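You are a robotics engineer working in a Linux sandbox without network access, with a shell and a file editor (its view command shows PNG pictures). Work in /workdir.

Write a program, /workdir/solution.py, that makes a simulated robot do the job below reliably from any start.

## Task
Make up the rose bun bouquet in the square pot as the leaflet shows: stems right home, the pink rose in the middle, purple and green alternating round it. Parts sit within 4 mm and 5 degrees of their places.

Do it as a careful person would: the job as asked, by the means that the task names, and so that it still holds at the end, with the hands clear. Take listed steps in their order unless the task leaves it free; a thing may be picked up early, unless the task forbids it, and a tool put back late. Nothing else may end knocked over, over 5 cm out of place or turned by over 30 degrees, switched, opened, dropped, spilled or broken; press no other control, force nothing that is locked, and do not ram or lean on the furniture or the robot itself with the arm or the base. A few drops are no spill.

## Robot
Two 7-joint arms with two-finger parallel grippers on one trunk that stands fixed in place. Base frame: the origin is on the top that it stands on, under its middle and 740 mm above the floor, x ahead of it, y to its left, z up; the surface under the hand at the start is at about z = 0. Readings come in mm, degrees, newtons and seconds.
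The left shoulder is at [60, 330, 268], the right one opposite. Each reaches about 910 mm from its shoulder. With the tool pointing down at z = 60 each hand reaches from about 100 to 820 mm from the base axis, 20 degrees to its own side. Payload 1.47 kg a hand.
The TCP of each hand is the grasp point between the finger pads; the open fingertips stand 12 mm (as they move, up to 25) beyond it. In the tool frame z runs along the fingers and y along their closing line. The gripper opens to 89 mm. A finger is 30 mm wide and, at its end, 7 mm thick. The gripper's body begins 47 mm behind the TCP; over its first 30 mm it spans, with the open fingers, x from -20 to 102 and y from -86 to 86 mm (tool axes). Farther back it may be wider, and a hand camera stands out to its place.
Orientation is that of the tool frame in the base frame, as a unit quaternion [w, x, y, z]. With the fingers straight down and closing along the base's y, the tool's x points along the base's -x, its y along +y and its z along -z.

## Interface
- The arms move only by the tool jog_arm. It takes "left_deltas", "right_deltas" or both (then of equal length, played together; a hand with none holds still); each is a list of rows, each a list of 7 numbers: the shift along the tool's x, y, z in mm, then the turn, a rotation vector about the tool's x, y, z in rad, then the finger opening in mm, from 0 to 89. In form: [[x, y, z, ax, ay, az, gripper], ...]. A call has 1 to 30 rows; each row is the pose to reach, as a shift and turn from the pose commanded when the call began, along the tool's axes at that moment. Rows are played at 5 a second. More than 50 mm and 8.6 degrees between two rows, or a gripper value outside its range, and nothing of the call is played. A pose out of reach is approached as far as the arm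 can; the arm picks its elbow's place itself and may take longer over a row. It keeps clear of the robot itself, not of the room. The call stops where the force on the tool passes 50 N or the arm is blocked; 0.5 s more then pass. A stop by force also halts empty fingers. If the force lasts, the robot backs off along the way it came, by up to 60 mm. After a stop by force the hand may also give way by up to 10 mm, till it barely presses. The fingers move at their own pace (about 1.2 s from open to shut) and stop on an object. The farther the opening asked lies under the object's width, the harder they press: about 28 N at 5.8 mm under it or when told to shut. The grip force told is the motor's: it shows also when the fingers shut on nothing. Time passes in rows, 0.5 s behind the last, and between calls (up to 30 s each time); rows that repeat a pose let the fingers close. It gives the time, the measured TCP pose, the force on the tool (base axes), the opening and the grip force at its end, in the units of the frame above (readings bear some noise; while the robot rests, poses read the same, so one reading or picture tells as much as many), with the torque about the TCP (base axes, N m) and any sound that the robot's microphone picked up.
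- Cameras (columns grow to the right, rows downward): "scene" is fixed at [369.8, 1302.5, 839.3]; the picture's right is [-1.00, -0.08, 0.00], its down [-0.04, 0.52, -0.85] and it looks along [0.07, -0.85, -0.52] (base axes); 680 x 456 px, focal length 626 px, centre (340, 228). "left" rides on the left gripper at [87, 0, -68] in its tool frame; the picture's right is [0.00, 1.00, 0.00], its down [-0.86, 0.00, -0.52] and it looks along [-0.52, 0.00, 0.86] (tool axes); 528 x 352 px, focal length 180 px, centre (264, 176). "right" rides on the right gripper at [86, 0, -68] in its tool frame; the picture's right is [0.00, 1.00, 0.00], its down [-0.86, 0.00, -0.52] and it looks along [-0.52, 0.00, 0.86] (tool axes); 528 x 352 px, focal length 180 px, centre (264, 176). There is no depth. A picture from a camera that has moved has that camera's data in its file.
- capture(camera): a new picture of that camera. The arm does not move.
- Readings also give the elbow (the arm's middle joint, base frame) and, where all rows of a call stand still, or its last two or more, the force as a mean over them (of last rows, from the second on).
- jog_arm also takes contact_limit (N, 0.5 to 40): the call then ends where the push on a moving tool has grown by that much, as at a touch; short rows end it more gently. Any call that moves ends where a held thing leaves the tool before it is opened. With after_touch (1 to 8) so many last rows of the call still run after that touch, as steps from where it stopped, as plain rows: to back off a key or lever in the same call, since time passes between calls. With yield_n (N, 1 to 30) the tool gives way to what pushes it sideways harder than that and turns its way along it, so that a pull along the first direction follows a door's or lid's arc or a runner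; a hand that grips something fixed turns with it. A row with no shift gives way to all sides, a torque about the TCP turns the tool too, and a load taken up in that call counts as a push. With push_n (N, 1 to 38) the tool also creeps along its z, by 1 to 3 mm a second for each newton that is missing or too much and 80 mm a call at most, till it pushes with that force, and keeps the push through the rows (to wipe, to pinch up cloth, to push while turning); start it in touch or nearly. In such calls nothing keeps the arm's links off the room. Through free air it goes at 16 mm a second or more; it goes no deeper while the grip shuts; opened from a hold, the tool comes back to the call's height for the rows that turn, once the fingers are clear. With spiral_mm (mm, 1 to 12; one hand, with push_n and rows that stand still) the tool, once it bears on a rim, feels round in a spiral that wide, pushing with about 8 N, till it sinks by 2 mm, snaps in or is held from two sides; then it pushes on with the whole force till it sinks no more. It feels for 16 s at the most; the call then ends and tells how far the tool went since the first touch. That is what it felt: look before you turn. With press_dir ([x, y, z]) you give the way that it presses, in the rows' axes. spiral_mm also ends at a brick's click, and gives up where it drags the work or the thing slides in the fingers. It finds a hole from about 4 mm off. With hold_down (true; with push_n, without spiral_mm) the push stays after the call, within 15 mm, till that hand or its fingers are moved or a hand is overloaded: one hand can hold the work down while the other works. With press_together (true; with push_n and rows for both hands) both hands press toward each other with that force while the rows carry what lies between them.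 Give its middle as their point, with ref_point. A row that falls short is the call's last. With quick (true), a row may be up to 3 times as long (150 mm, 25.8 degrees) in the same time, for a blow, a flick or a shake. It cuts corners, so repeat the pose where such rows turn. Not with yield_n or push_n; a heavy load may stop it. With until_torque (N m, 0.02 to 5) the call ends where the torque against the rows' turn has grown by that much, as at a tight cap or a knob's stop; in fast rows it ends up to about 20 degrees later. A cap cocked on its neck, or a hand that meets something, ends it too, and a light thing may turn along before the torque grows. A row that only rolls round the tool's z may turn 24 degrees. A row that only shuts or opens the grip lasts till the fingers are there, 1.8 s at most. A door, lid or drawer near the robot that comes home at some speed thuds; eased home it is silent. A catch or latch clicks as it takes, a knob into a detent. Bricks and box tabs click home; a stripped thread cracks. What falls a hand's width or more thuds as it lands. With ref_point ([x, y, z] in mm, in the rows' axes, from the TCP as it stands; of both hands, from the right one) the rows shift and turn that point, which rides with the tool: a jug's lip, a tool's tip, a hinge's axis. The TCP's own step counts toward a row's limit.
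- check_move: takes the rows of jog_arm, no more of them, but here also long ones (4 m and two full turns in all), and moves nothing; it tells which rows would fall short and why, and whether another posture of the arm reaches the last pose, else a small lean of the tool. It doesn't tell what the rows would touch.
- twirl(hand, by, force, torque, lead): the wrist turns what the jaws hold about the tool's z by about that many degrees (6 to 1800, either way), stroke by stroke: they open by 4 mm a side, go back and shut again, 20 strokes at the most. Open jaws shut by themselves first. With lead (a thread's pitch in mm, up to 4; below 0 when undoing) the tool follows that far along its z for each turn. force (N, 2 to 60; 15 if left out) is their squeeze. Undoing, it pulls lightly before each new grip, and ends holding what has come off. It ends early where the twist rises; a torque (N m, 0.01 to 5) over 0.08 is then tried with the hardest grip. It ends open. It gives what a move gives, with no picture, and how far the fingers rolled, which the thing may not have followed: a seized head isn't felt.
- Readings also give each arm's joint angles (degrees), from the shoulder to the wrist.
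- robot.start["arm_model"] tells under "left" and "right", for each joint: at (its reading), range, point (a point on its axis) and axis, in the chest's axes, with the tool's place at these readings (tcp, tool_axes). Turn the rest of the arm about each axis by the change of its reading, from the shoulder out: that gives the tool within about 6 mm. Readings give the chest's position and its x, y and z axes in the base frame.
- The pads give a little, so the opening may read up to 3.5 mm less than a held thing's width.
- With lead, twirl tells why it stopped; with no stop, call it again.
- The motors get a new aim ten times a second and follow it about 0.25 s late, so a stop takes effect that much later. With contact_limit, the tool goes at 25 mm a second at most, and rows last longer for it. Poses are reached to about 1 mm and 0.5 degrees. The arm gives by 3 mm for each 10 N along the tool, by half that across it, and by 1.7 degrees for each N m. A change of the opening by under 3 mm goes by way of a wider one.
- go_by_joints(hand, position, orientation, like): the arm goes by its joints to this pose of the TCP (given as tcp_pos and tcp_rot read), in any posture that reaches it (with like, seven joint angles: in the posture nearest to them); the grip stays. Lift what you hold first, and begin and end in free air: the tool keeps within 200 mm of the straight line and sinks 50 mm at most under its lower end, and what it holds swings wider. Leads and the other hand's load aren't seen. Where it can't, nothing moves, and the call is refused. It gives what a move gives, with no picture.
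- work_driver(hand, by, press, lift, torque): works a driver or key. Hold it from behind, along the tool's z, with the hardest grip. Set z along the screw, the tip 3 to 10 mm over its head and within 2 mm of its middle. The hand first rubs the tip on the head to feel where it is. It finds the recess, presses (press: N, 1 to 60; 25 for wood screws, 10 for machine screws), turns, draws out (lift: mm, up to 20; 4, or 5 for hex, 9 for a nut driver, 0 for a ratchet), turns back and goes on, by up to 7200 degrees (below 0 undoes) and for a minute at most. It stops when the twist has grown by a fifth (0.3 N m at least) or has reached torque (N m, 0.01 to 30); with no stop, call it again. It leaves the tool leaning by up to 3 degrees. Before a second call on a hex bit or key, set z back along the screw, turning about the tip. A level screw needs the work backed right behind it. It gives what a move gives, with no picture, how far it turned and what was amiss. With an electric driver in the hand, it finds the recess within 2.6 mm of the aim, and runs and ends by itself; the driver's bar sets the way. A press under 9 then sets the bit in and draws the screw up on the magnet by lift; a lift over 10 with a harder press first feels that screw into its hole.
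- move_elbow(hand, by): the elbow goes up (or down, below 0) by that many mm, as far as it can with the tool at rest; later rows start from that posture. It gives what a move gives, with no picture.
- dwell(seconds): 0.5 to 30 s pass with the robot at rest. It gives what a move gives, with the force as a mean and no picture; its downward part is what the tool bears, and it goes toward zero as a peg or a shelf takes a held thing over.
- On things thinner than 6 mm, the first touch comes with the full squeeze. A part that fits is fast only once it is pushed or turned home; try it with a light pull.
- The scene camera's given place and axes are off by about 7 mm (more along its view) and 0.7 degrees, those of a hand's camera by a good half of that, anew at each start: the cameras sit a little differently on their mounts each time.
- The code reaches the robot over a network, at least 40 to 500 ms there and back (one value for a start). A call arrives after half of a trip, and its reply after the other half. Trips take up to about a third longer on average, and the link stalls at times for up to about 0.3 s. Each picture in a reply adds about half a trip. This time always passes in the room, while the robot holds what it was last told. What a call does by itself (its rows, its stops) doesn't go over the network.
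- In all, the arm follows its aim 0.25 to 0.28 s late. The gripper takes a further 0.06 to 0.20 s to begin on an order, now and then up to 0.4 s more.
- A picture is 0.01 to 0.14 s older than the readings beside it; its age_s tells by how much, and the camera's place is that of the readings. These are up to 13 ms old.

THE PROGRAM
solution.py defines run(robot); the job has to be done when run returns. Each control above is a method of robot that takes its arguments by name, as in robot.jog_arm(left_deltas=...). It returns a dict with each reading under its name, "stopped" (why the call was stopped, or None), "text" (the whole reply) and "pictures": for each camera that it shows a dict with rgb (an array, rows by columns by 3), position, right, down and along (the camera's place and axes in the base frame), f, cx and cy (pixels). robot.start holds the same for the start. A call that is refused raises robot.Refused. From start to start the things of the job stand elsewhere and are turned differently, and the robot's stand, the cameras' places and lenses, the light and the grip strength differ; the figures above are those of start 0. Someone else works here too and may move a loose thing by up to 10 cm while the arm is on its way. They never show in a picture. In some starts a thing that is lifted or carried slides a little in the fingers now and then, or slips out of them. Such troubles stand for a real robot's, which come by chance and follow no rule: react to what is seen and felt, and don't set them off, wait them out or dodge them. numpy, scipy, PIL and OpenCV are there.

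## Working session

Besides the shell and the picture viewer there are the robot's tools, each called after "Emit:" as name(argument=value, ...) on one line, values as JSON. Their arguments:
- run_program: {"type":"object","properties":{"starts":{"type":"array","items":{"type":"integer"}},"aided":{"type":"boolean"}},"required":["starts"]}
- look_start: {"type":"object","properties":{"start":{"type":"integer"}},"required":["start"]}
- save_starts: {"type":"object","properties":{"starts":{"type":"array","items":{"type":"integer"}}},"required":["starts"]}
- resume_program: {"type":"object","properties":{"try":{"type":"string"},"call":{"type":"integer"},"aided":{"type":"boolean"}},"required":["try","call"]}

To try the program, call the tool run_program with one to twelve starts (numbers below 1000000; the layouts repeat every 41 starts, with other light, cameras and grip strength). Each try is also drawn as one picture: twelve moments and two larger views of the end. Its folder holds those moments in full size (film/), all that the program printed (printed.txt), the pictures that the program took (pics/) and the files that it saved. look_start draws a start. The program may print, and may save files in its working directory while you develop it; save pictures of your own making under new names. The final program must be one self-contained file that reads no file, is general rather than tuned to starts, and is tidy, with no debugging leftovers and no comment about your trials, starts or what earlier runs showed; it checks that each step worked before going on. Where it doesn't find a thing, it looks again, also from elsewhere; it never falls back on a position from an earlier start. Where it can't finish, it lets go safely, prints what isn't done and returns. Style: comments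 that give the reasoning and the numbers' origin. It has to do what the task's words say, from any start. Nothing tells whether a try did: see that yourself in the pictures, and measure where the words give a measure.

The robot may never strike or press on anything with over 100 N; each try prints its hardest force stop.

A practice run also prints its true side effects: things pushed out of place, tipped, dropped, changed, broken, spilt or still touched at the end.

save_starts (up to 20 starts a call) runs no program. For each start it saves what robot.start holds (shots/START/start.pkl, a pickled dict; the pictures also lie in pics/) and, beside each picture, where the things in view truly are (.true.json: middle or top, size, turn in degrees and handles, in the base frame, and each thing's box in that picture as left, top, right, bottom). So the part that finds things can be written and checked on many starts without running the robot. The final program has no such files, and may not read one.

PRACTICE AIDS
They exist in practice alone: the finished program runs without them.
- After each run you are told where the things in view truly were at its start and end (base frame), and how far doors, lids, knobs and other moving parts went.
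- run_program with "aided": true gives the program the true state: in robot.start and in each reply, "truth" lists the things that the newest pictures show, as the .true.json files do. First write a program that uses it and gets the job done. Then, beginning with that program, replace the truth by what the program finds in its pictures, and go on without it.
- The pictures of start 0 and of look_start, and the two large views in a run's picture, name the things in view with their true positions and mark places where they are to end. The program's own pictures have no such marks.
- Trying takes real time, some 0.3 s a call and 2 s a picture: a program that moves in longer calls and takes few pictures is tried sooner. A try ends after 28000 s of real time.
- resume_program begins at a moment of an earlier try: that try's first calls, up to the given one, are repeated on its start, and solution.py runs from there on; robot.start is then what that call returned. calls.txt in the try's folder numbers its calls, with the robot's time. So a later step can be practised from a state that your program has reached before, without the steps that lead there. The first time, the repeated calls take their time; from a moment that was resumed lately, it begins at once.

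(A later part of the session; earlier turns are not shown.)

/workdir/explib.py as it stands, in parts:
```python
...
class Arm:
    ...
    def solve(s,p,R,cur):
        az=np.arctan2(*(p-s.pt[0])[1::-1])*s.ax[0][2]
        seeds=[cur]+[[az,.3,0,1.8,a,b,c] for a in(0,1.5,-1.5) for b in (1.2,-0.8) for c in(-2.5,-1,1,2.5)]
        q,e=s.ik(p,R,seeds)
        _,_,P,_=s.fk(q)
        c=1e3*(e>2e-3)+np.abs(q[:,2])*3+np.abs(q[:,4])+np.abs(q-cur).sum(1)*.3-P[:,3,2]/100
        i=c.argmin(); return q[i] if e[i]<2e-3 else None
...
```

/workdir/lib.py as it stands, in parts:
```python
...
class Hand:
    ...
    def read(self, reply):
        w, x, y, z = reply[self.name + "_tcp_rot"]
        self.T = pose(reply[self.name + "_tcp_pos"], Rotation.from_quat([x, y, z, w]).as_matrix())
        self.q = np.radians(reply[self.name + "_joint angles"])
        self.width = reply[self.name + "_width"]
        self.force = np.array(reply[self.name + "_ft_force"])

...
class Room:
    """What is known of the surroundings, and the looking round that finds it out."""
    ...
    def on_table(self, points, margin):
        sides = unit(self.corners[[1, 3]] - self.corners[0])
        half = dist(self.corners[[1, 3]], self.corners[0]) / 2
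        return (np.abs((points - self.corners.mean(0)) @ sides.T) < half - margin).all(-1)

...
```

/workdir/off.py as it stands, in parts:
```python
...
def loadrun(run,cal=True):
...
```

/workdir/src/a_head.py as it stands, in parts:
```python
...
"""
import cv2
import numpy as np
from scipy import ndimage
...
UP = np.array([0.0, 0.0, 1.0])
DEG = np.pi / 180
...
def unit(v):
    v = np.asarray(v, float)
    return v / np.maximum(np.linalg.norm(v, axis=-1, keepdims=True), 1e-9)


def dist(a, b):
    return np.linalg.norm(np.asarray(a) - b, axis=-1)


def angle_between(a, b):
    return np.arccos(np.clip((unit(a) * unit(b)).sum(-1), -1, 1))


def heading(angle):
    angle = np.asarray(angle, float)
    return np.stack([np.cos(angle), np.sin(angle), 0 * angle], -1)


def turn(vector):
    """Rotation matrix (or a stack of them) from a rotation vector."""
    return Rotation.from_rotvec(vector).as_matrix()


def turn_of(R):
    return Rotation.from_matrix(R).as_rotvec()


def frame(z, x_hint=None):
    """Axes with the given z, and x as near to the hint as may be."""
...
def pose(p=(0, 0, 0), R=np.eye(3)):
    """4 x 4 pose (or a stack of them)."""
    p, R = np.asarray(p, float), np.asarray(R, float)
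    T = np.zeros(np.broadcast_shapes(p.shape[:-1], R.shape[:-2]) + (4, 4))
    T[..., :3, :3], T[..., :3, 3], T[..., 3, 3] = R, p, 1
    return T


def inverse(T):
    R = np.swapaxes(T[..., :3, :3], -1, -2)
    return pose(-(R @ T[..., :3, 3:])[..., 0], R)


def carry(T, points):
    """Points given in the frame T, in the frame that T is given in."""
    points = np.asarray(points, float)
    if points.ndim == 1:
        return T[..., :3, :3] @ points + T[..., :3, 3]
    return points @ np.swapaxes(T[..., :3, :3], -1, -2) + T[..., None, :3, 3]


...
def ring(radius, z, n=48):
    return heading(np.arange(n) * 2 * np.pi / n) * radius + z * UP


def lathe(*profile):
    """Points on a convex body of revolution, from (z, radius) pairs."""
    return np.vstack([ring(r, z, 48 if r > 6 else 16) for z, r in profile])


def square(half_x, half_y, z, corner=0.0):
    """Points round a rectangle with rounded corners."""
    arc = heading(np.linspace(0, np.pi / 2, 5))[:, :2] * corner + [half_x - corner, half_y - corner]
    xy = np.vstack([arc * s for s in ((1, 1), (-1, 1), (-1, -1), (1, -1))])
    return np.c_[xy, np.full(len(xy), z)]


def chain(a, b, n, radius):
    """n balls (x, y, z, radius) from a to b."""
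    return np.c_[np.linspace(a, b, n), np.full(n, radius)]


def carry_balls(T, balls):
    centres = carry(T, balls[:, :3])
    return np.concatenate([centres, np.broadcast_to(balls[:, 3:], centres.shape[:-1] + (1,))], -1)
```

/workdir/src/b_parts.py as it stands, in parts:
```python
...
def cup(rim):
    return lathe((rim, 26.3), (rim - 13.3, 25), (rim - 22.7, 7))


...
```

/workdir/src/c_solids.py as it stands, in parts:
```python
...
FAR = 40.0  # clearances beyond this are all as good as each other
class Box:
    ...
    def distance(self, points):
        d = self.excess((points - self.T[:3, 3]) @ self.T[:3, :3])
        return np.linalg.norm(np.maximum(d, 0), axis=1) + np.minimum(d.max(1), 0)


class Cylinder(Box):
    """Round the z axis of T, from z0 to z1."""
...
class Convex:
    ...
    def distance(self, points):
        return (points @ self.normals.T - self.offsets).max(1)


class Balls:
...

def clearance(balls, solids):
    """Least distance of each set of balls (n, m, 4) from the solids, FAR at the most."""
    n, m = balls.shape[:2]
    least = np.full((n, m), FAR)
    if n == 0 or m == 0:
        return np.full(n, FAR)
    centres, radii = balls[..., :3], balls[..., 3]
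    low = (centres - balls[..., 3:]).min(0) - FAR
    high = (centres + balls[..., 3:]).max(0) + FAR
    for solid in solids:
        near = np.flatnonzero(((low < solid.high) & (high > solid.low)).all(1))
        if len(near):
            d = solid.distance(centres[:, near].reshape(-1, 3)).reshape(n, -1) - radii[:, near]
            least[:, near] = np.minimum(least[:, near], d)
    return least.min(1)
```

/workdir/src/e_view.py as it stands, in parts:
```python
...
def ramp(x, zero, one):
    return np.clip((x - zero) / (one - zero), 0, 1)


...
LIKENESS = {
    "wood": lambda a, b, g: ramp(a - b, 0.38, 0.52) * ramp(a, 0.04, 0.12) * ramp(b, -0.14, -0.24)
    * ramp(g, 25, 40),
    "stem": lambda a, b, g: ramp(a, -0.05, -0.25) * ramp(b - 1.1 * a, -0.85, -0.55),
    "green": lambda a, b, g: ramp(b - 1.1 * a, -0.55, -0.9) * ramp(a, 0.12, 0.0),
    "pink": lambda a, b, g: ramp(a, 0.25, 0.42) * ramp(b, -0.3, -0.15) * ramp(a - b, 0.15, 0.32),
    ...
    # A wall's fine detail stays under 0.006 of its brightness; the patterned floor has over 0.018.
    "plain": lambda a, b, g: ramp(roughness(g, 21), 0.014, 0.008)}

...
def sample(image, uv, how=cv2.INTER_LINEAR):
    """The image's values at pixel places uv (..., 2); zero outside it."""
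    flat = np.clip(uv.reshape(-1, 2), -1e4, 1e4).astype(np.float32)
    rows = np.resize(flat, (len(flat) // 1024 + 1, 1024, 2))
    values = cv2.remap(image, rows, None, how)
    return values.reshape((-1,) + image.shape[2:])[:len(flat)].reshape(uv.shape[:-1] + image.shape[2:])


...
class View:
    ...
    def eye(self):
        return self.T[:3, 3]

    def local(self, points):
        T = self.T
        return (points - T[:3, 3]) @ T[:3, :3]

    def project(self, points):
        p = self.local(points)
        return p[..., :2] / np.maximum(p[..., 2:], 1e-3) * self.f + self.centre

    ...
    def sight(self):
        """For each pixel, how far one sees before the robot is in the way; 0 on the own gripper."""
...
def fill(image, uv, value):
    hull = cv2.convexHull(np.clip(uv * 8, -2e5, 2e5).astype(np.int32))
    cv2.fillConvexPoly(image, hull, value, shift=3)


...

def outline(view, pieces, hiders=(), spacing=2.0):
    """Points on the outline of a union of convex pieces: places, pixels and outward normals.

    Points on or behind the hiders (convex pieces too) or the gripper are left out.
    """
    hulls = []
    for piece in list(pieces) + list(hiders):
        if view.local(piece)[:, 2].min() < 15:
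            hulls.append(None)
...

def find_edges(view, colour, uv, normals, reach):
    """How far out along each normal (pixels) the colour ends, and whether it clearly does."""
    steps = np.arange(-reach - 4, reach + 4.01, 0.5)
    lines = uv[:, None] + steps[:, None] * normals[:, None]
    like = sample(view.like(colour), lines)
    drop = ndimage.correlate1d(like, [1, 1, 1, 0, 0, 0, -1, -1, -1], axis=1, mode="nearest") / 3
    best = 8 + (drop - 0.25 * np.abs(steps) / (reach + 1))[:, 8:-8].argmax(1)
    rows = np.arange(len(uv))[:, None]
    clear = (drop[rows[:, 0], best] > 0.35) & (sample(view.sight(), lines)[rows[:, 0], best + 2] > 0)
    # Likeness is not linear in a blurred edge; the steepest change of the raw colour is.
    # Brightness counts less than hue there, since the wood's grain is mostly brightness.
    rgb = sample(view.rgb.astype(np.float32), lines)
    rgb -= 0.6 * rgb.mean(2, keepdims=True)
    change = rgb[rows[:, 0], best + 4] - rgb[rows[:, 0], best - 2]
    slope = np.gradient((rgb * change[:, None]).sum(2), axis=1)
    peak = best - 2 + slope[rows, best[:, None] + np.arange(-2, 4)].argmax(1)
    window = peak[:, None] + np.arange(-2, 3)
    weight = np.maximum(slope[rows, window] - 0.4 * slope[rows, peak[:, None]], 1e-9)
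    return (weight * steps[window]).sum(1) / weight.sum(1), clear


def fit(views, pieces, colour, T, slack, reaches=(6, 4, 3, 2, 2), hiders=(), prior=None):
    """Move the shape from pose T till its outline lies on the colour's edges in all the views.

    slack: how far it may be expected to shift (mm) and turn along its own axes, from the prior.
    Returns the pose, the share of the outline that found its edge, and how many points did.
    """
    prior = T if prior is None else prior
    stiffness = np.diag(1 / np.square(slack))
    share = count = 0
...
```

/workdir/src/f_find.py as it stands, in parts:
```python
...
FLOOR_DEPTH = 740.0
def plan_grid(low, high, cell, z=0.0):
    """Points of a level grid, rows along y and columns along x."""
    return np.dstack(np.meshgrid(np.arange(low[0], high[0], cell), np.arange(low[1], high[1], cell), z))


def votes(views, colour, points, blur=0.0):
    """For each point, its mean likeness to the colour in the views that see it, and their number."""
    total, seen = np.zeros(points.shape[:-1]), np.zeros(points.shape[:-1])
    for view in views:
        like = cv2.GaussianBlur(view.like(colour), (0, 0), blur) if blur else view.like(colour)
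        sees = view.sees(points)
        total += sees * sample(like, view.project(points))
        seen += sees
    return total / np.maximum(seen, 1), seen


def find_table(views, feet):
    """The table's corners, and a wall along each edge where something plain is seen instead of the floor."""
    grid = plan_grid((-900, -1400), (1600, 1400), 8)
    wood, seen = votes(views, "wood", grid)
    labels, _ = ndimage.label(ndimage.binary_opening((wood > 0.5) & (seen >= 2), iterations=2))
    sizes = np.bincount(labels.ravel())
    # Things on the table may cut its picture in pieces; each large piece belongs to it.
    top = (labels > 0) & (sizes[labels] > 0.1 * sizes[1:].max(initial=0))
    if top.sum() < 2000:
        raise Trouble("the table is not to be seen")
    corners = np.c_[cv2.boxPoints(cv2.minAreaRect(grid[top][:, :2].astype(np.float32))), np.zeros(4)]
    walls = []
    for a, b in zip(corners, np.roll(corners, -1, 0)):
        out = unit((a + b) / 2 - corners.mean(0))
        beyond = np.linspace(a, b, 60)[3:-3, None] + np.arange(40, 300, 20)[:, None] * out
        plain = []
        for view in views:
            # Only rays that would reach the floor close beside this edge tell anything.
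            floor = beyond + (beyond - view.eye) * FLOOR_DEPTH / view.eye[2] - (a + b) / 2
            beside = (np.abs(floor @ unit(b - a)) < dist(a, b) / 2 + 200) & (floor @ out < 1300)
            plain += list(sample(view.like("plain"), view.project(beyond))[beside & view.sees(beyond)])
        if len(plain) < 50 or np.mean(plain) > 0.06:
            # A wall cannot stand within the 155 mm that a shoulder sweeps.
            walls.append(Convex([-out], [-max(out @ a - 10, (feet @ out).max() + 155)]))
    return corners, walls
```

View /workdir/v/a.png

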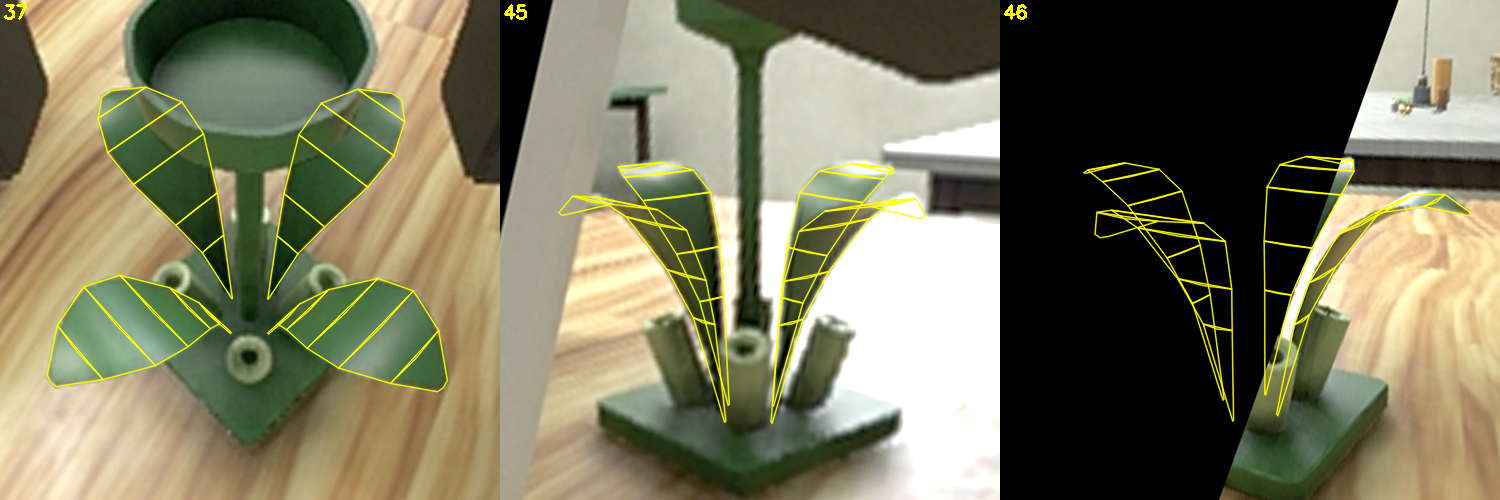

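```bash
cd /workdir; git init -q 2>/dev/null; mv src/c_solids.py src/b_solids.py; rm src/b_parts.py; cat > src/c_parts.py <<'E'
# ------------------------------------------------------------------ the parts
# Sizes are measured by fitting outlines to calibrated pictures. Each part's frame has its origin
# in the middle of its lower end and z along its axis.

QUARTERS = pose(R=turn(np.outer(np.radians([0, 90, 180, 270]), UP)))
POT_TOP, POT_FLOOR = 87.0, 46.0
RACK_HALF, BOARD_HALF, LEAFLET_HALF = (160, 35, 20), (115, 85, 4), (210, 96.5, 132.5)
STEM_LENGTH, HOLDER_TOP, CUP_DEPTH = 115.0, 162.5, 13.0

# The sockets' mouths: they lean out toward the corners of the holder's plate.
SOCKET_TILT, SOCKET_DEPTH = 22.5 * DEG, 31.0
SOCKETS = (QUARTERS @ pose(R=turn(45 * DEG * UP)) @ pose([31.1, 0, 43.8], turn([0, SOCKET_TILT, 0])))

# A leaf's middle line and half width, as (radius, half width, z); one grows toward each side.
LEAF = np.array([(12, 1, 10), (21.5, 6, 47.8), (29.2, 10.7, 65.6), (41.7, 16.6, 85),
                 (53.1, 16.9, 92.8), (65.9, 10.9, 95.2), (76.5, 2, 92.2)])


def cup_shape(rim):
    return lathe((rim, 26.3), (rim - 13.3, 25), (rim - 22.7, 7))


def cup_bulk(rim):
    """Cylinders (z0, z1, radius) round a cup; the fingers measure it as 54.6 mm across."""
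    return [(rim - 14, rim, 27.3), (rim - 19, rim, 20), (rim - 27, rim, 10)]


def cup_balls(rim):
    return np.vstack([np.c_[ring(21, rim - 6.5, 16), np.full(16, 7)], [(0, 0, rim - 12, 14)]])


class Part:
    """A loose thing. shape: convex pieces as cameras see it; bulk and balls: as arms avoid it."""

    def __init__(self, T, colour=None):
        self.T, self.colour = T, colour or self.colour

    @property
    def centre(self):
        return carry(self.T, self.middle * UP)

    @property
    def tilt(self):
        return angle_between(self.T[:3, 2], UP)

    def pieces(self):
        return [carry(self.T, piece) for piece in self.shape]

    def solids(self):
        return [Cylinder(self.T, *sizes) for sizes in self.bulk]


class Pot(Part):
    name, colour, middle = "pot", "white", 50.0
    shape = [np.vstack([square(44.2, 44.2, 0, 7.5), square(50.1, 50.1, 86, 7.5)])]

    def solids(self):
        return [Box(self.T @ pose(UP * POT_TOP / 2), (50, 50, POT_TOP / 2))]


class Stem(Part):
    name, colour, middle = "stem", "stem", 85.0
    shape = [cup_shape(STEM_LENGTH), lathe((92.3, 7), (83.7, 3.35)),
             lathe((0, 2), (3, 3.35), (90, 3.35))]
    bulk = cup_bulk(STEM_LENGTH) + [(0, 90, 3.3)]
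    balls = np.vstack([cup_balls(STEM_LENGTH), chain(3 * UP, 87 * UP, 13, 3.3)])


class Holder(Part):
    name, colour, middle = "holder", "stem", 95.0
    leaves = [carry(T, np.vstack([LEAF[i:i + 2], LEAF[i:i + 2] * [1, -1, 1]]))
              for T in QUARTERS for i in range(len(LEAF) - 1)]
    shape = [cup_shape(HOLDER_TOP), lathe((12, 4.2), (142, 4.2)),
             np.vstack([square(41.8, 41.8, 2.2, 6), square(41.8, 41.8, 11.7, 6)])] + leaves
    bulk = cup_bulk(HOLDER_TOP) + [(0, 140, 4.2), (0, 47, 39)]
    leaf_points = np.vstack([carry(T, p * [1, side, 1]) for T in QUARTERS for side in (-0.85, 0, 0.85)
                             for p in (LEAF[1:], (LEAF[1:] + LEAF[:-1]) / 2)])
    leaf_balls = np.c_[leaf_points, np.full(len(leaf_points), 4)]
    balls = np.vstack([cup_balls(HOLDER_TOP), chain(25 * UP, 135 * UP, 8, 6), leaf_balls[::3]]
                      + [carry_balls(T, chain((36, -36, 6), (36, 24, 6), 6, 6)) for T in QUARTERS])

    def solids(self):
        return super().solids() + [Box(self.T @ pose(6 * UP), (42, 42, 6)),
                                   Balls(carry_balls(self.T, self.leaf_balls))]


class Rose(Part):
    middle = 19.0
    shape = [lathe((0, 17.5), (6, 19.6), (17, 21.2), (26, 19.5), (36, 12.5), (40.5, 7))]
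    bulk = [(0, 30, 22), (0, 41, 15)]
    balls = np.vstack([np.c_[ring(12, 8, 8), np.full(8, 8)], [(0, 0, 21, 21)]])

    @property
    def name(self):
        return self.colour + " rose"


E
python3 - <<'E'
s=open('src/e_view.py').read()
a=s.index('def outline('); b=s.index('def find_edges')
s=s[:a]+'''def outline(view, pieces, alike, blockers):
    """Points on the outline of a union of convex pieces: places, pixels and outward normals.

    Left out are points against other pieces of the same colour (alike), and those behind the
    robot or behind one of the solids (blockers).
    """
    painted = np.zeros(view.rgb.shape[:2], np.uint8)
    found = [(np.zeros((0, 3)), np.zeros((0, 2)), np.zeros((0, 2)))]
    for i, piece in enumerate(pieces + alike):
        if view.local(piece)[:, 2].min() < 15:
            continue
        uv = view.project(piece)
        fill(painted, uv, 1)
        if i >= len(pieces) or np.ptp(uv, axis=0).max() > 1500:
            continue
        order = cv2.convexHull(uv.astype(np.float32), returnPoints=False)[:, 0]
        following = np.roll(order, -1)
        sides = uv[following] - uv[order]
        lengths = np.linalg.norm(sides, axis=1)
        at = np.arange(1.0, lengths.sum(), 2.0)
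        k = np.searchsorted(np.cumsum(lengths), at)
        back = ((np.cumsum(lengths)[k] - at) / lengths[k])[:, None]
        places = back * piece[order[k]] + (1 - back) * piece[following[k]]
        found.append((places, view.project(places), unit(sides[k, ::-1] * [1, -1])))
    places, uv, normals = (np.concatenate(column) for column in zip(*found))
    keep = view.sees(places)
    for out in (2, 3.5):
        keep &= sample(painted, uv + out * normals, cv2.INTER_NEAREST) == 0
    places, uv, normals = places[keep], uv[keep], normals[keep]
    steps = np.geomspace(2, 130, 14)[:, None]
    rays = places[:, None] + steps * unit(view.eye - places)[:, None]
    keep = clearance(np.dstack([rays, np.zeros(rays.shape[:2])]), blockers, 1) > 0
    return places[keep], uv[keep], normals[keep]


'''+s[b:]
a=s.index('def fit(')
s=s[:a]+'''Fit = namedtuple("Fit", "T share count")


def fit(views, part, T, slack, reaches, alike=(), blockers=()):
    """Move the part from pose T till its outline lies on its colour's edges in all the views.

    slack: how far its middle may be expected to shift (mm) and turn, along its own axes.
    reaches: how many pixels to search for the edges, round by round.
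    Tells the pose, the share of the visible outline that lies on an edge, and how many points do.
    """
    pivot = pose(part.middle * UP)
    prior = T = T @ pivot
    stiffness = np.diag(1 / np.square(slack))
    for reach in reaches:
        rows, gaps, total = [], [], 0
        pieces = [carry(T @ inverse(pivot), piece) for piece in part.shape]
        for view in views:
            places, uv, normals = outline(view, pieces, list(alike), blockers)
            total += len(uv)
            if not len(uv):
                continue
            gap, clear = find_edges(view, part.colour, uv, normals, reach)
            p, n = view.local(places[clear]), normals[clear]
            pull = np.c_[n, -(n * p[:, :2]).sum(1) / p[:, 2]] * view.f / p[:, 2:]
            pull = pull @ view.T[:3, :3].T @ T[:3, :3]
            rows.append(np.c_[pull, np.cross(carry(inverse(T), places[clear]), pull)])
            gaps.append(gap[clear])
        if sum(map(len, gaps)) < 8:
            return Fit(prior @ inverse(pivot), 0.0, 0)
        J, gap = np.concatenate(rows), np.concatenate(gaps)
        off = inverse(T) @ prior
        off = np.r_[off[:3, 3], turn_of(off[:3, :3])]
        step = np.zeros(6)
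        for scale in part.roughness + np.geomspace(reach, max(reach / 4, 0.5), 5):
            weight = 1 / (1 + ((gap - J @ step) / scale) ** 2) ** 2
            step = np.linalg.solve(J.T * weight @ J + stiffness,
                                   J.T @ (weight * gap) + stiffness @ off)
        T = T @ pose(step[:3], turn(step[3:]))
    count = int((np.abs(gap - J @ step) < 1.2 + part.roughness).sum())
    return Fit(T @ inverse(pivot), count / total, count)


'''
s=s.replace('''0.014, 0.008)}''','''0.014, 0.008),
    # The rack is of the table's colour, but has no grain to speak of; its holes are dark dots.
    "smooth": lambda a, b, g: ramp(roughness(g, 5), 0.05, 0.015) * LIKENESS["wood"](a, b, g),
    "dot": lambda a, b, g: ramp(g / cv2.medianBlur(g.astype(np.uint8), 9).clip(1), 0.9, 0.6)}''')
s=s.replace('''    flat = np.clip(uv.reshape(-1, 2), -1e4, 1e4).astype(np.float32)
    rows = np.resize(flat, (len(flat) // 1024 + 1, 1024, 2))
''','''    flat = np.clip(uv.reshape(-1, 2), -1e4, 1e4)
    rows = np.zeros((len(flat) // 256 + 1, 256, 2), np.float32)
    rows.reshape(-1, 2)[:len(flat)] = flat
''')
open('src/e_view.py','w').write(s)
s=open('src/a_head.py').read()
s=s.replace('import cv2\n','from collections import namedtuple\n\nimport cv2\n')
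open('src/a_head.py','w').write(s)
s=open('src/b_solids.py').read()
a=s.index('def clearance(')
s=s[:a]+'''def clearance(balls, solids, far=FAR):
    """Least distance of each set of balls (n, m, 4) from the solids, but no more than far."""
    least = np.full(balls.shape[:2], float(far))
    if balls.size:
        centres, radii = balls[..., :3], balls[..., 3]
        low = (centres - balls[..., 3:]).min(0) - far
        high = (centres + balls[..., 3:]).max(0) + far
        for solid in solids:
            near = np.flatnonzero(((low < solid.high) & (high > solid.low)).all(1))
            if len(near):
                d = solid.distance(centres[:, near].reshape(-1, 3)).reshape(len(balls), -1)
                least[:, near] = np.minimum(least[:, near], d - radii[:, near])
    return least.min(1, initial=far)


def gaps_at(points, solids, far=FAR):
    return clearance(np.c_[points, np.zeros(len(points))][:, None], solids, far)


'''
open('src/b_solids.py','w').write(s)
s=open('src/c_parts.py').read()
s=s.replace('''as arms avoid it."""
''','''as arms avoid it."""
    roughness = 0.0  # pixels by which the real outline strays from the shape's
''').replace('''    middle = 19.0
''','''    middle, roughness = 19.0, 1.0
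''')
open('src/c_parts.py','w').write(s)
s=open('src/f_find.py').read()
a=s.index('def votes('); b=s.index('def find_table')
s=s[:a]+'''def votes(views, colours, points, blur=0.0):
    """For each point, its mean likeness to the colours in the views that see it.

    Near views count more. Also tells how many views see each point.
    """
    total = np.zeros(points.shape[:-1] + (len(colours),))
    weights, seen = np.zeros((2,) + points.shape[:-1])
    for view in views:
        like = np.dstack([view.like(colour) for colour in colours])
        like = cv2.GaussianBlur(like, (0, 0), blur).reshape(like.shape) if blur else like
        uv, far = view.project(points), dist(points, view.eye)
        sees = sample(view.sight(), uv, cv2.INTER_NEAREST) > far
        weight = sees * np.minimum(1, (550 / far) ** 2)
        total += weight[..., None] * sample(like, uv)
        weights += weight
        seen += sees
    return *np.moveaxis(total, -1, 0) / np.maximum(weights, 1e-6), seen


'''+s[b:]
s=s.replace('votes(views, "wood", grid)','votes(views, ["wood"], grid)')
a=s.index('        plain = []'); b=s.index('            # A wall cannot')
s=s[:a]+'''        plain, beside = [], []
        for view in views:
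            seen = beyond[view.sees(beyond)]
            plain += list(sample(view.like("plain"), view.project(seen)))
            # The rays that tell most are those that would reach the floor close beside this edge.
            floor = seen + (seen - view.eye) * FLOOR_DEPTH / view.eye[2] - (a + b) / 2
            beside += list((np.abs(floor @ unit(b - a)) < dist(a, b) / 2 + 200) & (floor @ out < 1300))
        plain = np.compress(beside, plain) if sum(beside) >= 50 else plain
        if len(plain) < 50 or np.mean(plain) > 0.06:
'''+s[b:]
s+='''# ------------------------------------------------------------------ finding things on it

def oblong(half_x, half_y, x0=0.0, y0=0.0):
    return lambda x, y: (np.abs(x - x0) < half_x) & (np.abs(y - y0) < half_y)


def border(half_x, half_y, width):
    return lambda x, y: oblong(half_x + width, half_y + width)(x, y) & ~oblong(half_x, half_y)(x, y)


def rack_holes(x, y):
    return np.hypot(np.abs(np.abs(x) - 82) - 41, y) < 4


def filled(colour, z, half_x, half_y, weight, width=16):
    return [(colour, z, oblong(half_x, half_y), weight), (colour, z, border(half_x, half_y, width), -weight)]


# How the rectangular things look from above: (colour, height, area, weight of its mean likeness).
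POT_LOOK = (filled("wood", 80, 50, 50, -1) + [("white", 80, oblong(50, 50), 0.5),
                                              ("purple", 42, border(42, 42, 10), 2)])
BOARD_LOOK = filled("wood", 8, *BOARD_HALF[:2], -1) + [("white", 8, oblong(*BOARD_HALF[:2]), 0.5)]
RACK_LOOK = filled("smooth", 40, 155, 30, 1, 12) + [("dot", 40, rack_holes, 0.5)]
LEAFLET_LOOK = [("wood", 0, oblong(*LEAFLET_HALF[:2]), -2), ("wood", 0, oblong(210, 10, 0, -106), 1),
                ("wood", 0, oblong(10, 60, -220, -36), 0.5), ("wood", 0, oblong(10, 60, 220, -36), 0.5)]


def locate(views, look, low, high, cell, angles, on_table):
    """Where, between low and high, a thing with that look fits best: its pose and score."""
    maps = {}
    for colour, z, _, _ in look:
        if (colour, z) not in maps:
            grid = plan_grid(low - 240, high + 240, cell, z)
            like, seen = votes(views, [colour], grid)
            # What is unseen or off the table speaks neither for a thing nor against it.
            known = (seen > 1) & on_table(grid, 0)
            maps[colour, z] = np.where(known, like, 0.5 * (colour == "wood")).astype(np.float32)
    half = cell * (235 // cell)
    offsets = plan_grid((-half, -half), (half + 1, half + 1), cell)
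    inside = ((grid >= low) & (grid <= high))[..., :2].all(2)
    best = (None, -np.inf)
    for angle in angles:
        x, y, _ = np.moveaxis(offsets @ turn(angle * UP), 2, 0)
        kernels = dict.fromkeys(maps, 0)
        for colour, z, area, weight in look:
            kernels[colour, z] += weight * area(x, y) / max(area(x, y).sum(), 1)
        score = np.where(inside, sum(cv2.filter2D(maps[key], -1, kernels[key]) for key in maps), -9)
        if score.max() > best[1]:
            best = pose(grid.reshape(-1, 3)[score.argmax()] * [1, 1, 0], turn(angle * UP)), score.max()
    return best


def find_rectangle(views, look, symmetry, corners, on_table):
    """Search the whole table coarsely, then finely round the best place."""
    T, _ = locate(views, look, corners.min(0), corners.max(0), 6, np.radians(range(0, symmetry, 4)), on_table)
    angles = np.arctan2(T[1, 0], T[0, 0]) + np.radians(np.arange(-4, 4.1, 0.5))
    return locate(views, look, T[:3, 3] - 14, T[:3, 3] + 14, 2, angles, on_table)


def directions(n):
    """n directions spread evenly over the sphere."""
    z = np.linspace(1, -1, n)
    return heading(np.arange(n) * np.pi * (3 - 5 ** 0.5)) * np.sqrt(1 - z ** 2)[:, None] + np.outer(z, UP)


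def densest(views, colour, near):
    """The middle of the blob of that colour near a point."""
    steps = np.arange(-24, 25, 4.0)
    cube = near + np.stack(np.meshgrid(steps, steps, steps), -1)
    like = votes(views, [colour], cube)[0]
    weight = like ** 4 * (dist(cube, near) < 25) + 1e-9
    return (cube * weight[..., None]).sum((0, 1, 2)) / weight.sum()


def stalk_guesses(views, cup, kind):
    """Likely poses of a stem or holder that has its cup there, by which way its rod runs."""
    rim = STEM_LENGTH if kind is Stem else HOLDER_TOP
    axes = directions(2500)
    axes = axes[cup[2] - (rim - 9) * axes[:, 2] > (-6 if kind is Stem else -12)]
    T = pose(cup, frame(axes)) @ pose((9 - rim) * UP)
    score = votes(views, ["stem"], carry(T, np.outer(np.linspace(rim - 38, 15, 8), UP)), 0.8)[0].mean(1)
    if kind is Holder:
        score += 2 * votes(views, ["stem"], carry(T, ring(36, 7, 12)))[0].mean(1)
    guesses = []
    while len(guesses) < 3 and score.max(initial=0) > 0.1:
        best = score.argmax()
        guesses.append(T[best])
        score[angle_between(axes, axes[best]) < 25 * DEG] = 0
    if kind is Holder:
        spins = pose(R=turn(np.outer(np.radians(range(0, 90, 5)), UP)))
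        guesses = [T @ spins[votes(views, ["stem"], carry(T @ spins, Holder.leaf_points))[0].mean(1).argmax()]
                   for T in guesses[:1]]
    return guesses


'''
open('src/f_find.py','w').write(s)
E
./build.sh; cat >> off.py <<'E'
def truths(V):
    seen={}
    for v in V:
        for t in v.e['truth'] or []: seen[(t['name'],tuple(t['centre']))]=t
    return list(seen.values())
RUNS=['009_start%d'%s for s in (0,2,9,11,17,26)]
feet=np.array([[60,330,0],[60,-330,0.]])
E
cat > t1.py <<'E'
from off import *
for r in RUNS:
    V=loadrun(r); tr=truths(V); room=Room.__new__(Room); room.corners,w=find_table(V,feet); print(r,[(np.round(x.normals[0,:2],1),round(x.offsets[0])) for x in w])
    for n,look,sym in (('gift',POT_LOOK,90),('board',BOARD_LOOK,180),('rack',RACK_LOOK,180),('leaflet',LEAFLET_LOOK,360)):
        t0=time.time(); T,sc=find_rectangle(V,look,sym,room.corners,room.on_table)
        t=[x for x in tr if n in x['name']][0]
        print('  ',n,((T[:3,3]-t['centre'])@T[:3,:3])[:2],round((np.degrees(np.arctan2(T[1,0],T[0,0]))-t['yaw']+sym/2)%sym-sym/2,1),round(float(sc),2),round(time.time()-t0,1))
E
python3 t1.py
```

```text
009_start0 [(array([0.7, 0.7]), -346), (array([-0.7,  0.7]), -643)]
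   gift [0.96 0.28] 1.0 1.26 1.2
   board [-0. -0.] 0.0 1.24 0.9
   rack [-1.05  1.98] 0.5 0.5 1.1
   leaflet [-17.07  -7.59] -2.5 1.29 0.7
009_start2 [(array([-0.7,  0.7]), -1186), (array([-0.7, -0.7]), -598)]
   gift [-0.32 -0.95] 1.5 1.02 1.1
   board [ 0.82 -0.57] 0.5 1.15 0.9
   rack [0.16 1.41] 0.5 0.49 1.1
   leaflet [-0.46 -4.45] -0.5 1.41 0.6
009_start9 [(array([-0.7, -0.7]), -1186), (array([ 0.7, -0.7]), -400)]
   gift [-1.44 -1.39] -1.0 1.18 1.1Traceback (most recent call last):
  File "/workdir/t1.py", line 6, in <module>
    t=[x for x in tr if n in x['name']][0]
      ~~~~~~~~~~~~~~~~~~~~~~~~~~~~~~~~~^^^
IndexError: list index out of range
```

```bash
cd /workdir; ls; wc -l src/*.py *.py; cat build.sh; cat src/a_head.py src/b_solids.py
```

```text
build.sh
caltest.py
crop.py
devbase.py
dump.py
explib.py
fake.py
lay.py
lib.py
mont.py
mount26.pkl
off.py
ortho.py
pics
runs
shots
solution.py
src
start0
t1.py
t2.py
t3.py
t4.py
t5.py
t6.py
v
x1.py
x2.py
x3.py
   117 src/a_head.py
    93 src/b_solids.py
    98 src/c_parts.py
   158 src/d_arm.py
   296 src/e_view.py
   153 src/f_find.py
   172 src/g_hand.py
    68 src/h_room.py
    55 caltest.py
     4 crop.py
    51 devbase.py
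    10 dump.py
    77 explib.py
    28 fake.py
    12 lay.py
  1155 lib.py
    12 mont.py
    86 off.py
    24 ortho.py
  1155 solution.py
     7 t1.py
    17 t2.py
    35 t3.py
    22 t4.py
    22 t5.py
    37 t6.py
    30 x1.py
    53 x2.py
     9 x3.py
  4056 total
#!/bin/bash
# build.sh [experiment file]
cd /workdir; cat src/[a-z]_*.py > lib.py
if [ -n "$1" ]; then cat lib.py "$@" > solution.py; else cp lib.py solution.py; fi
"""Make up the rose bun bouquet: holder into the pot, four stems, four roses, the pink rose.

Lengths are in mm, angles in radians, places in the base frame unless a comment says otherwise.
"""
from collections import namedtuple

import cv2
import numpy as np
from scipy import ndimage
from scipy.optimize import least_squares
from scipy.sparse.csgraph import dijkstra
from scipy.spatial import cKDTree
from scipy.spatial.transform import Rotation

HANDS = ("left", "right")
UP = np.array([0.0, 0.0, 1.0])
DEG = np.pi / 180


class Trouble(Exception):
    """A step did not work out; the caller looks again and tries anew."""


class NoWay(Trouble):
    """An arm cannot get there; it has not touched anything."""


# ------------------------------------------------------------------ geometry

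def unit(v):
    v = np.asarray(v, float)
    return v / np.maximum(np.linalg.norm(v, axis=-1, keepdims=True), 1e-9)


def dist(a, b):
    return np.linalg.norm(np.asarray(a) - b, axis=-1)


def angle_between(a, b):
    return np.arccos(np.clip((unit(a) * unit(b)).sum(-1), -1, 1))


def heading(angle):
    angle = np.asarray(angle, float)
    return np.stack([np.cos(angle), np.sin(angle), 0 * angle], -1)


def turn(vector):
    """Rotation matrix (or a stack of them) from a rotation vector."""
    return Rotation.from_rotvec(vector).as_matrix()


def turn_of(R):
    return Rotation.from_matrix(R).as_rotvec()


def frame(z, x_hint=None):
    """Axes with the given z, and x as near to the hint as may be."""
    z = unit(z)
    if x_hint is None:
        x_hint = np.where(np.abs(z[..., 2:]) > 0.9, [1.0, 0, 0], UP)
    x = unit(x_hint - z * (z * x_hint).sum(-1, keepdims=True))
    z = np.broadcast_to(z, x.shape)
    return np.stack([x, np.cross(z, x), z], -1)


def pose(p=(0, 0, 0), R=np.eye(3)):
    """4 x 4 pose (or a stack of them)."""
    p, R = np.asarray(p, float), np.asarray(R, float)
    T = np.zeros(np.broadcast_shapes(p.shape[:-1], R.shape[:-2]) + (4, 4))
    T[..., :3, :3], T[..., :3, 3], T[..., 3, 3] = R, p, 1
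    return T


def inverse(T):
    R = np.swapaxes(T[..., :3, :3], -1, -2)
    return pose(-(R @ T[..., :3, 3:])[..., 0], R)


def carry(T, points):
    """Points given in the frame T, in the frame that T is given in."""
    points = np.asarray(points, float)
    if points.ndim == 1:
        return T[..., :3, :3] @ points + T[..., :3, 3]
    return points @ np.swapaxes(T[..., :3, :3], -1, -2) + T[..., None, :3, 3]


def shifted(T, by):
    return pose(T[..., :3, 3] + by, T[..., :3, :3])


def ring(radius, z, n=48):
    return heading(np.arange(n) * 2 * np.pi / n) * radius + z * UP


def lathe(*profile):
    """Points on a convex body of revolution, from (z, radius) pairs."""
    return np.vstack([ring(r, z, 48 if r > 6 else 16) for z, r in profile])


def square(half_x, half_y, z, corner=0.0):
    """Points round a rectangle with rounded corners."""
    arc = heading(np.linspace(0, np.pi / 2, 5))[:, :2] * corner + [half_x - corner, half_y - corner]
    xy = np.vstack([arc * s for s in ((1, 1), (-1, 1), (-1, -1), (1, -1))])
    return np.c_[xy, np.full(len(xy), z)]


def chain(a, b, n, radius):
    """n balls (x, y, z, radius) from a to b."""
    return np.c_[np.linspace(a, b, n), np.full(n, radius)]


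def carry_balls(T, balls):
    centres = carry(T, balls[:, :3])
    return np.concatenate([centres, np.broadcast_to(balls[:, 3:], centres.shape[:-1] + (1,))], -1)


# ------------------------------------------------------------------ obstacles
# The robot and what it holds are sets of balls; an obstacle tells its distance from points.

FAR = 40.0  # clearances beyond this are all as good as each other


class Box:
    def __init__(self, T, half):
        self.T, self.half = T, np.asarray(half, float)
        reach = np.abs(T[:3, :3]) @ self.half
        self.low, self.high = T[:3, 3] - reach, T[:3, 3] + reach

    def excess(self, local):
        return np.abs(local) - self.half

    def distance(self, points):
        d = self.excess((points - self.T[:3, 3]) @ self.T[:3, :3])
        return np.linalg.norm(np.maximum(d, 0), axis=1) + np.minimum(d.max(1), 0)


class Cylinder(Box):
    """Round the z axis of T, from z0 to z1."""

    def __init__(self, T, z0, z1, radius):
        super().__init__(T @ pose(UP * (z0 + z1) / 2), (radius, radius, (z1 - z0) / 2))

    def excess(self, local):
        return np.c_[np.hypot(local[:, 0], local[:, 1]), np.abs(local[:, 2])] - self.half[1:]


class Convex:
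    """What lies behind all the planes (normal, offset); one plane makes a half space."""

    def __init__(self, normals, offsets, corners=None):
        self.normals, self.offsets = np.array(normals, float), np.array(offsets, float)
        self.low = np.full(3, -1e5) if corners is None else corners.min(0)
        self.high = np.full(3, 1e5) if corners is None else corners.max(0)

    def distance(self, points):
        return (points @ self.normals.T - self.offsets).max(1)


class Balls:
    def __init__(self, balls):
        self.centres, self.radii = balls[:, :3], balls[:, 3]
        self.low = (self.centres - balls[:, 3:]).min(0)
        self.high = (self.centres + balls[:, 3:]).max(0)
        self.tree = cKDTree(self.centres) if np.ptp(self.radii) == 0 else None

    def distance(self, points):
        if self.tree is not None:
            return self.tree.query(points)[0] - self.radii[0]
        squares = ((points ** 2).sum(1)[:, None] - 2 * points @ self.centres.T
                   + (self.centres ** 2).sum(1))
        return (np.sqrt(np.maximum(squares, 0)) - self.radii).min(1)


class Blanket(Convex):
    """Everything under a height, but for a well round each arm's foot."""

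    def __init__(self, height, feet):
        super().__init__([UP], [height])
        self.feet = feet

    def distance(self, points):
        well = 240 - dist(points[:, None, :2], self.feet[:, :2]).min(1)
        return np.maximum(super().distance(points), np.minimum(well, points[:, 2] - 170))


def rod(a, b, radius):
    a = np.array(a, float)
    return Cylinder(pose(a, frame(b - a)), 0, dist(a, b), radius)


def clearance(balls, solids, far=FAR):
    """Least distance of each set of balls (n, m, 4) from the solids, but no more than far."""
    least = np.full(balls.shape[:2], float(far))
    if balls.size:
        centres, radii = balls[..., :3], balls[..., 3]
        low = (centres - balls[..., 3:]).min(0) - far
        high = (centres + balls[..., 3:]).max(0) + far
        for solid in solids:
            near = np.flatnonzero(((low < solid.high) & (high > solid.low)).all(1))
            if len(near):
                d = solid.distance(centres[:, near].reshape(-1, 3)).reshape(len(balls), -1)
                least[:, near] = np.minimum(least[:, near], d - radii[:, near])
    return least.min(1, initial=far)


def gaps_at(points, solids, far=FAR):
    return clearance(np.c_[points, np.zeros(len(points))][:, None], solids, far)
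```

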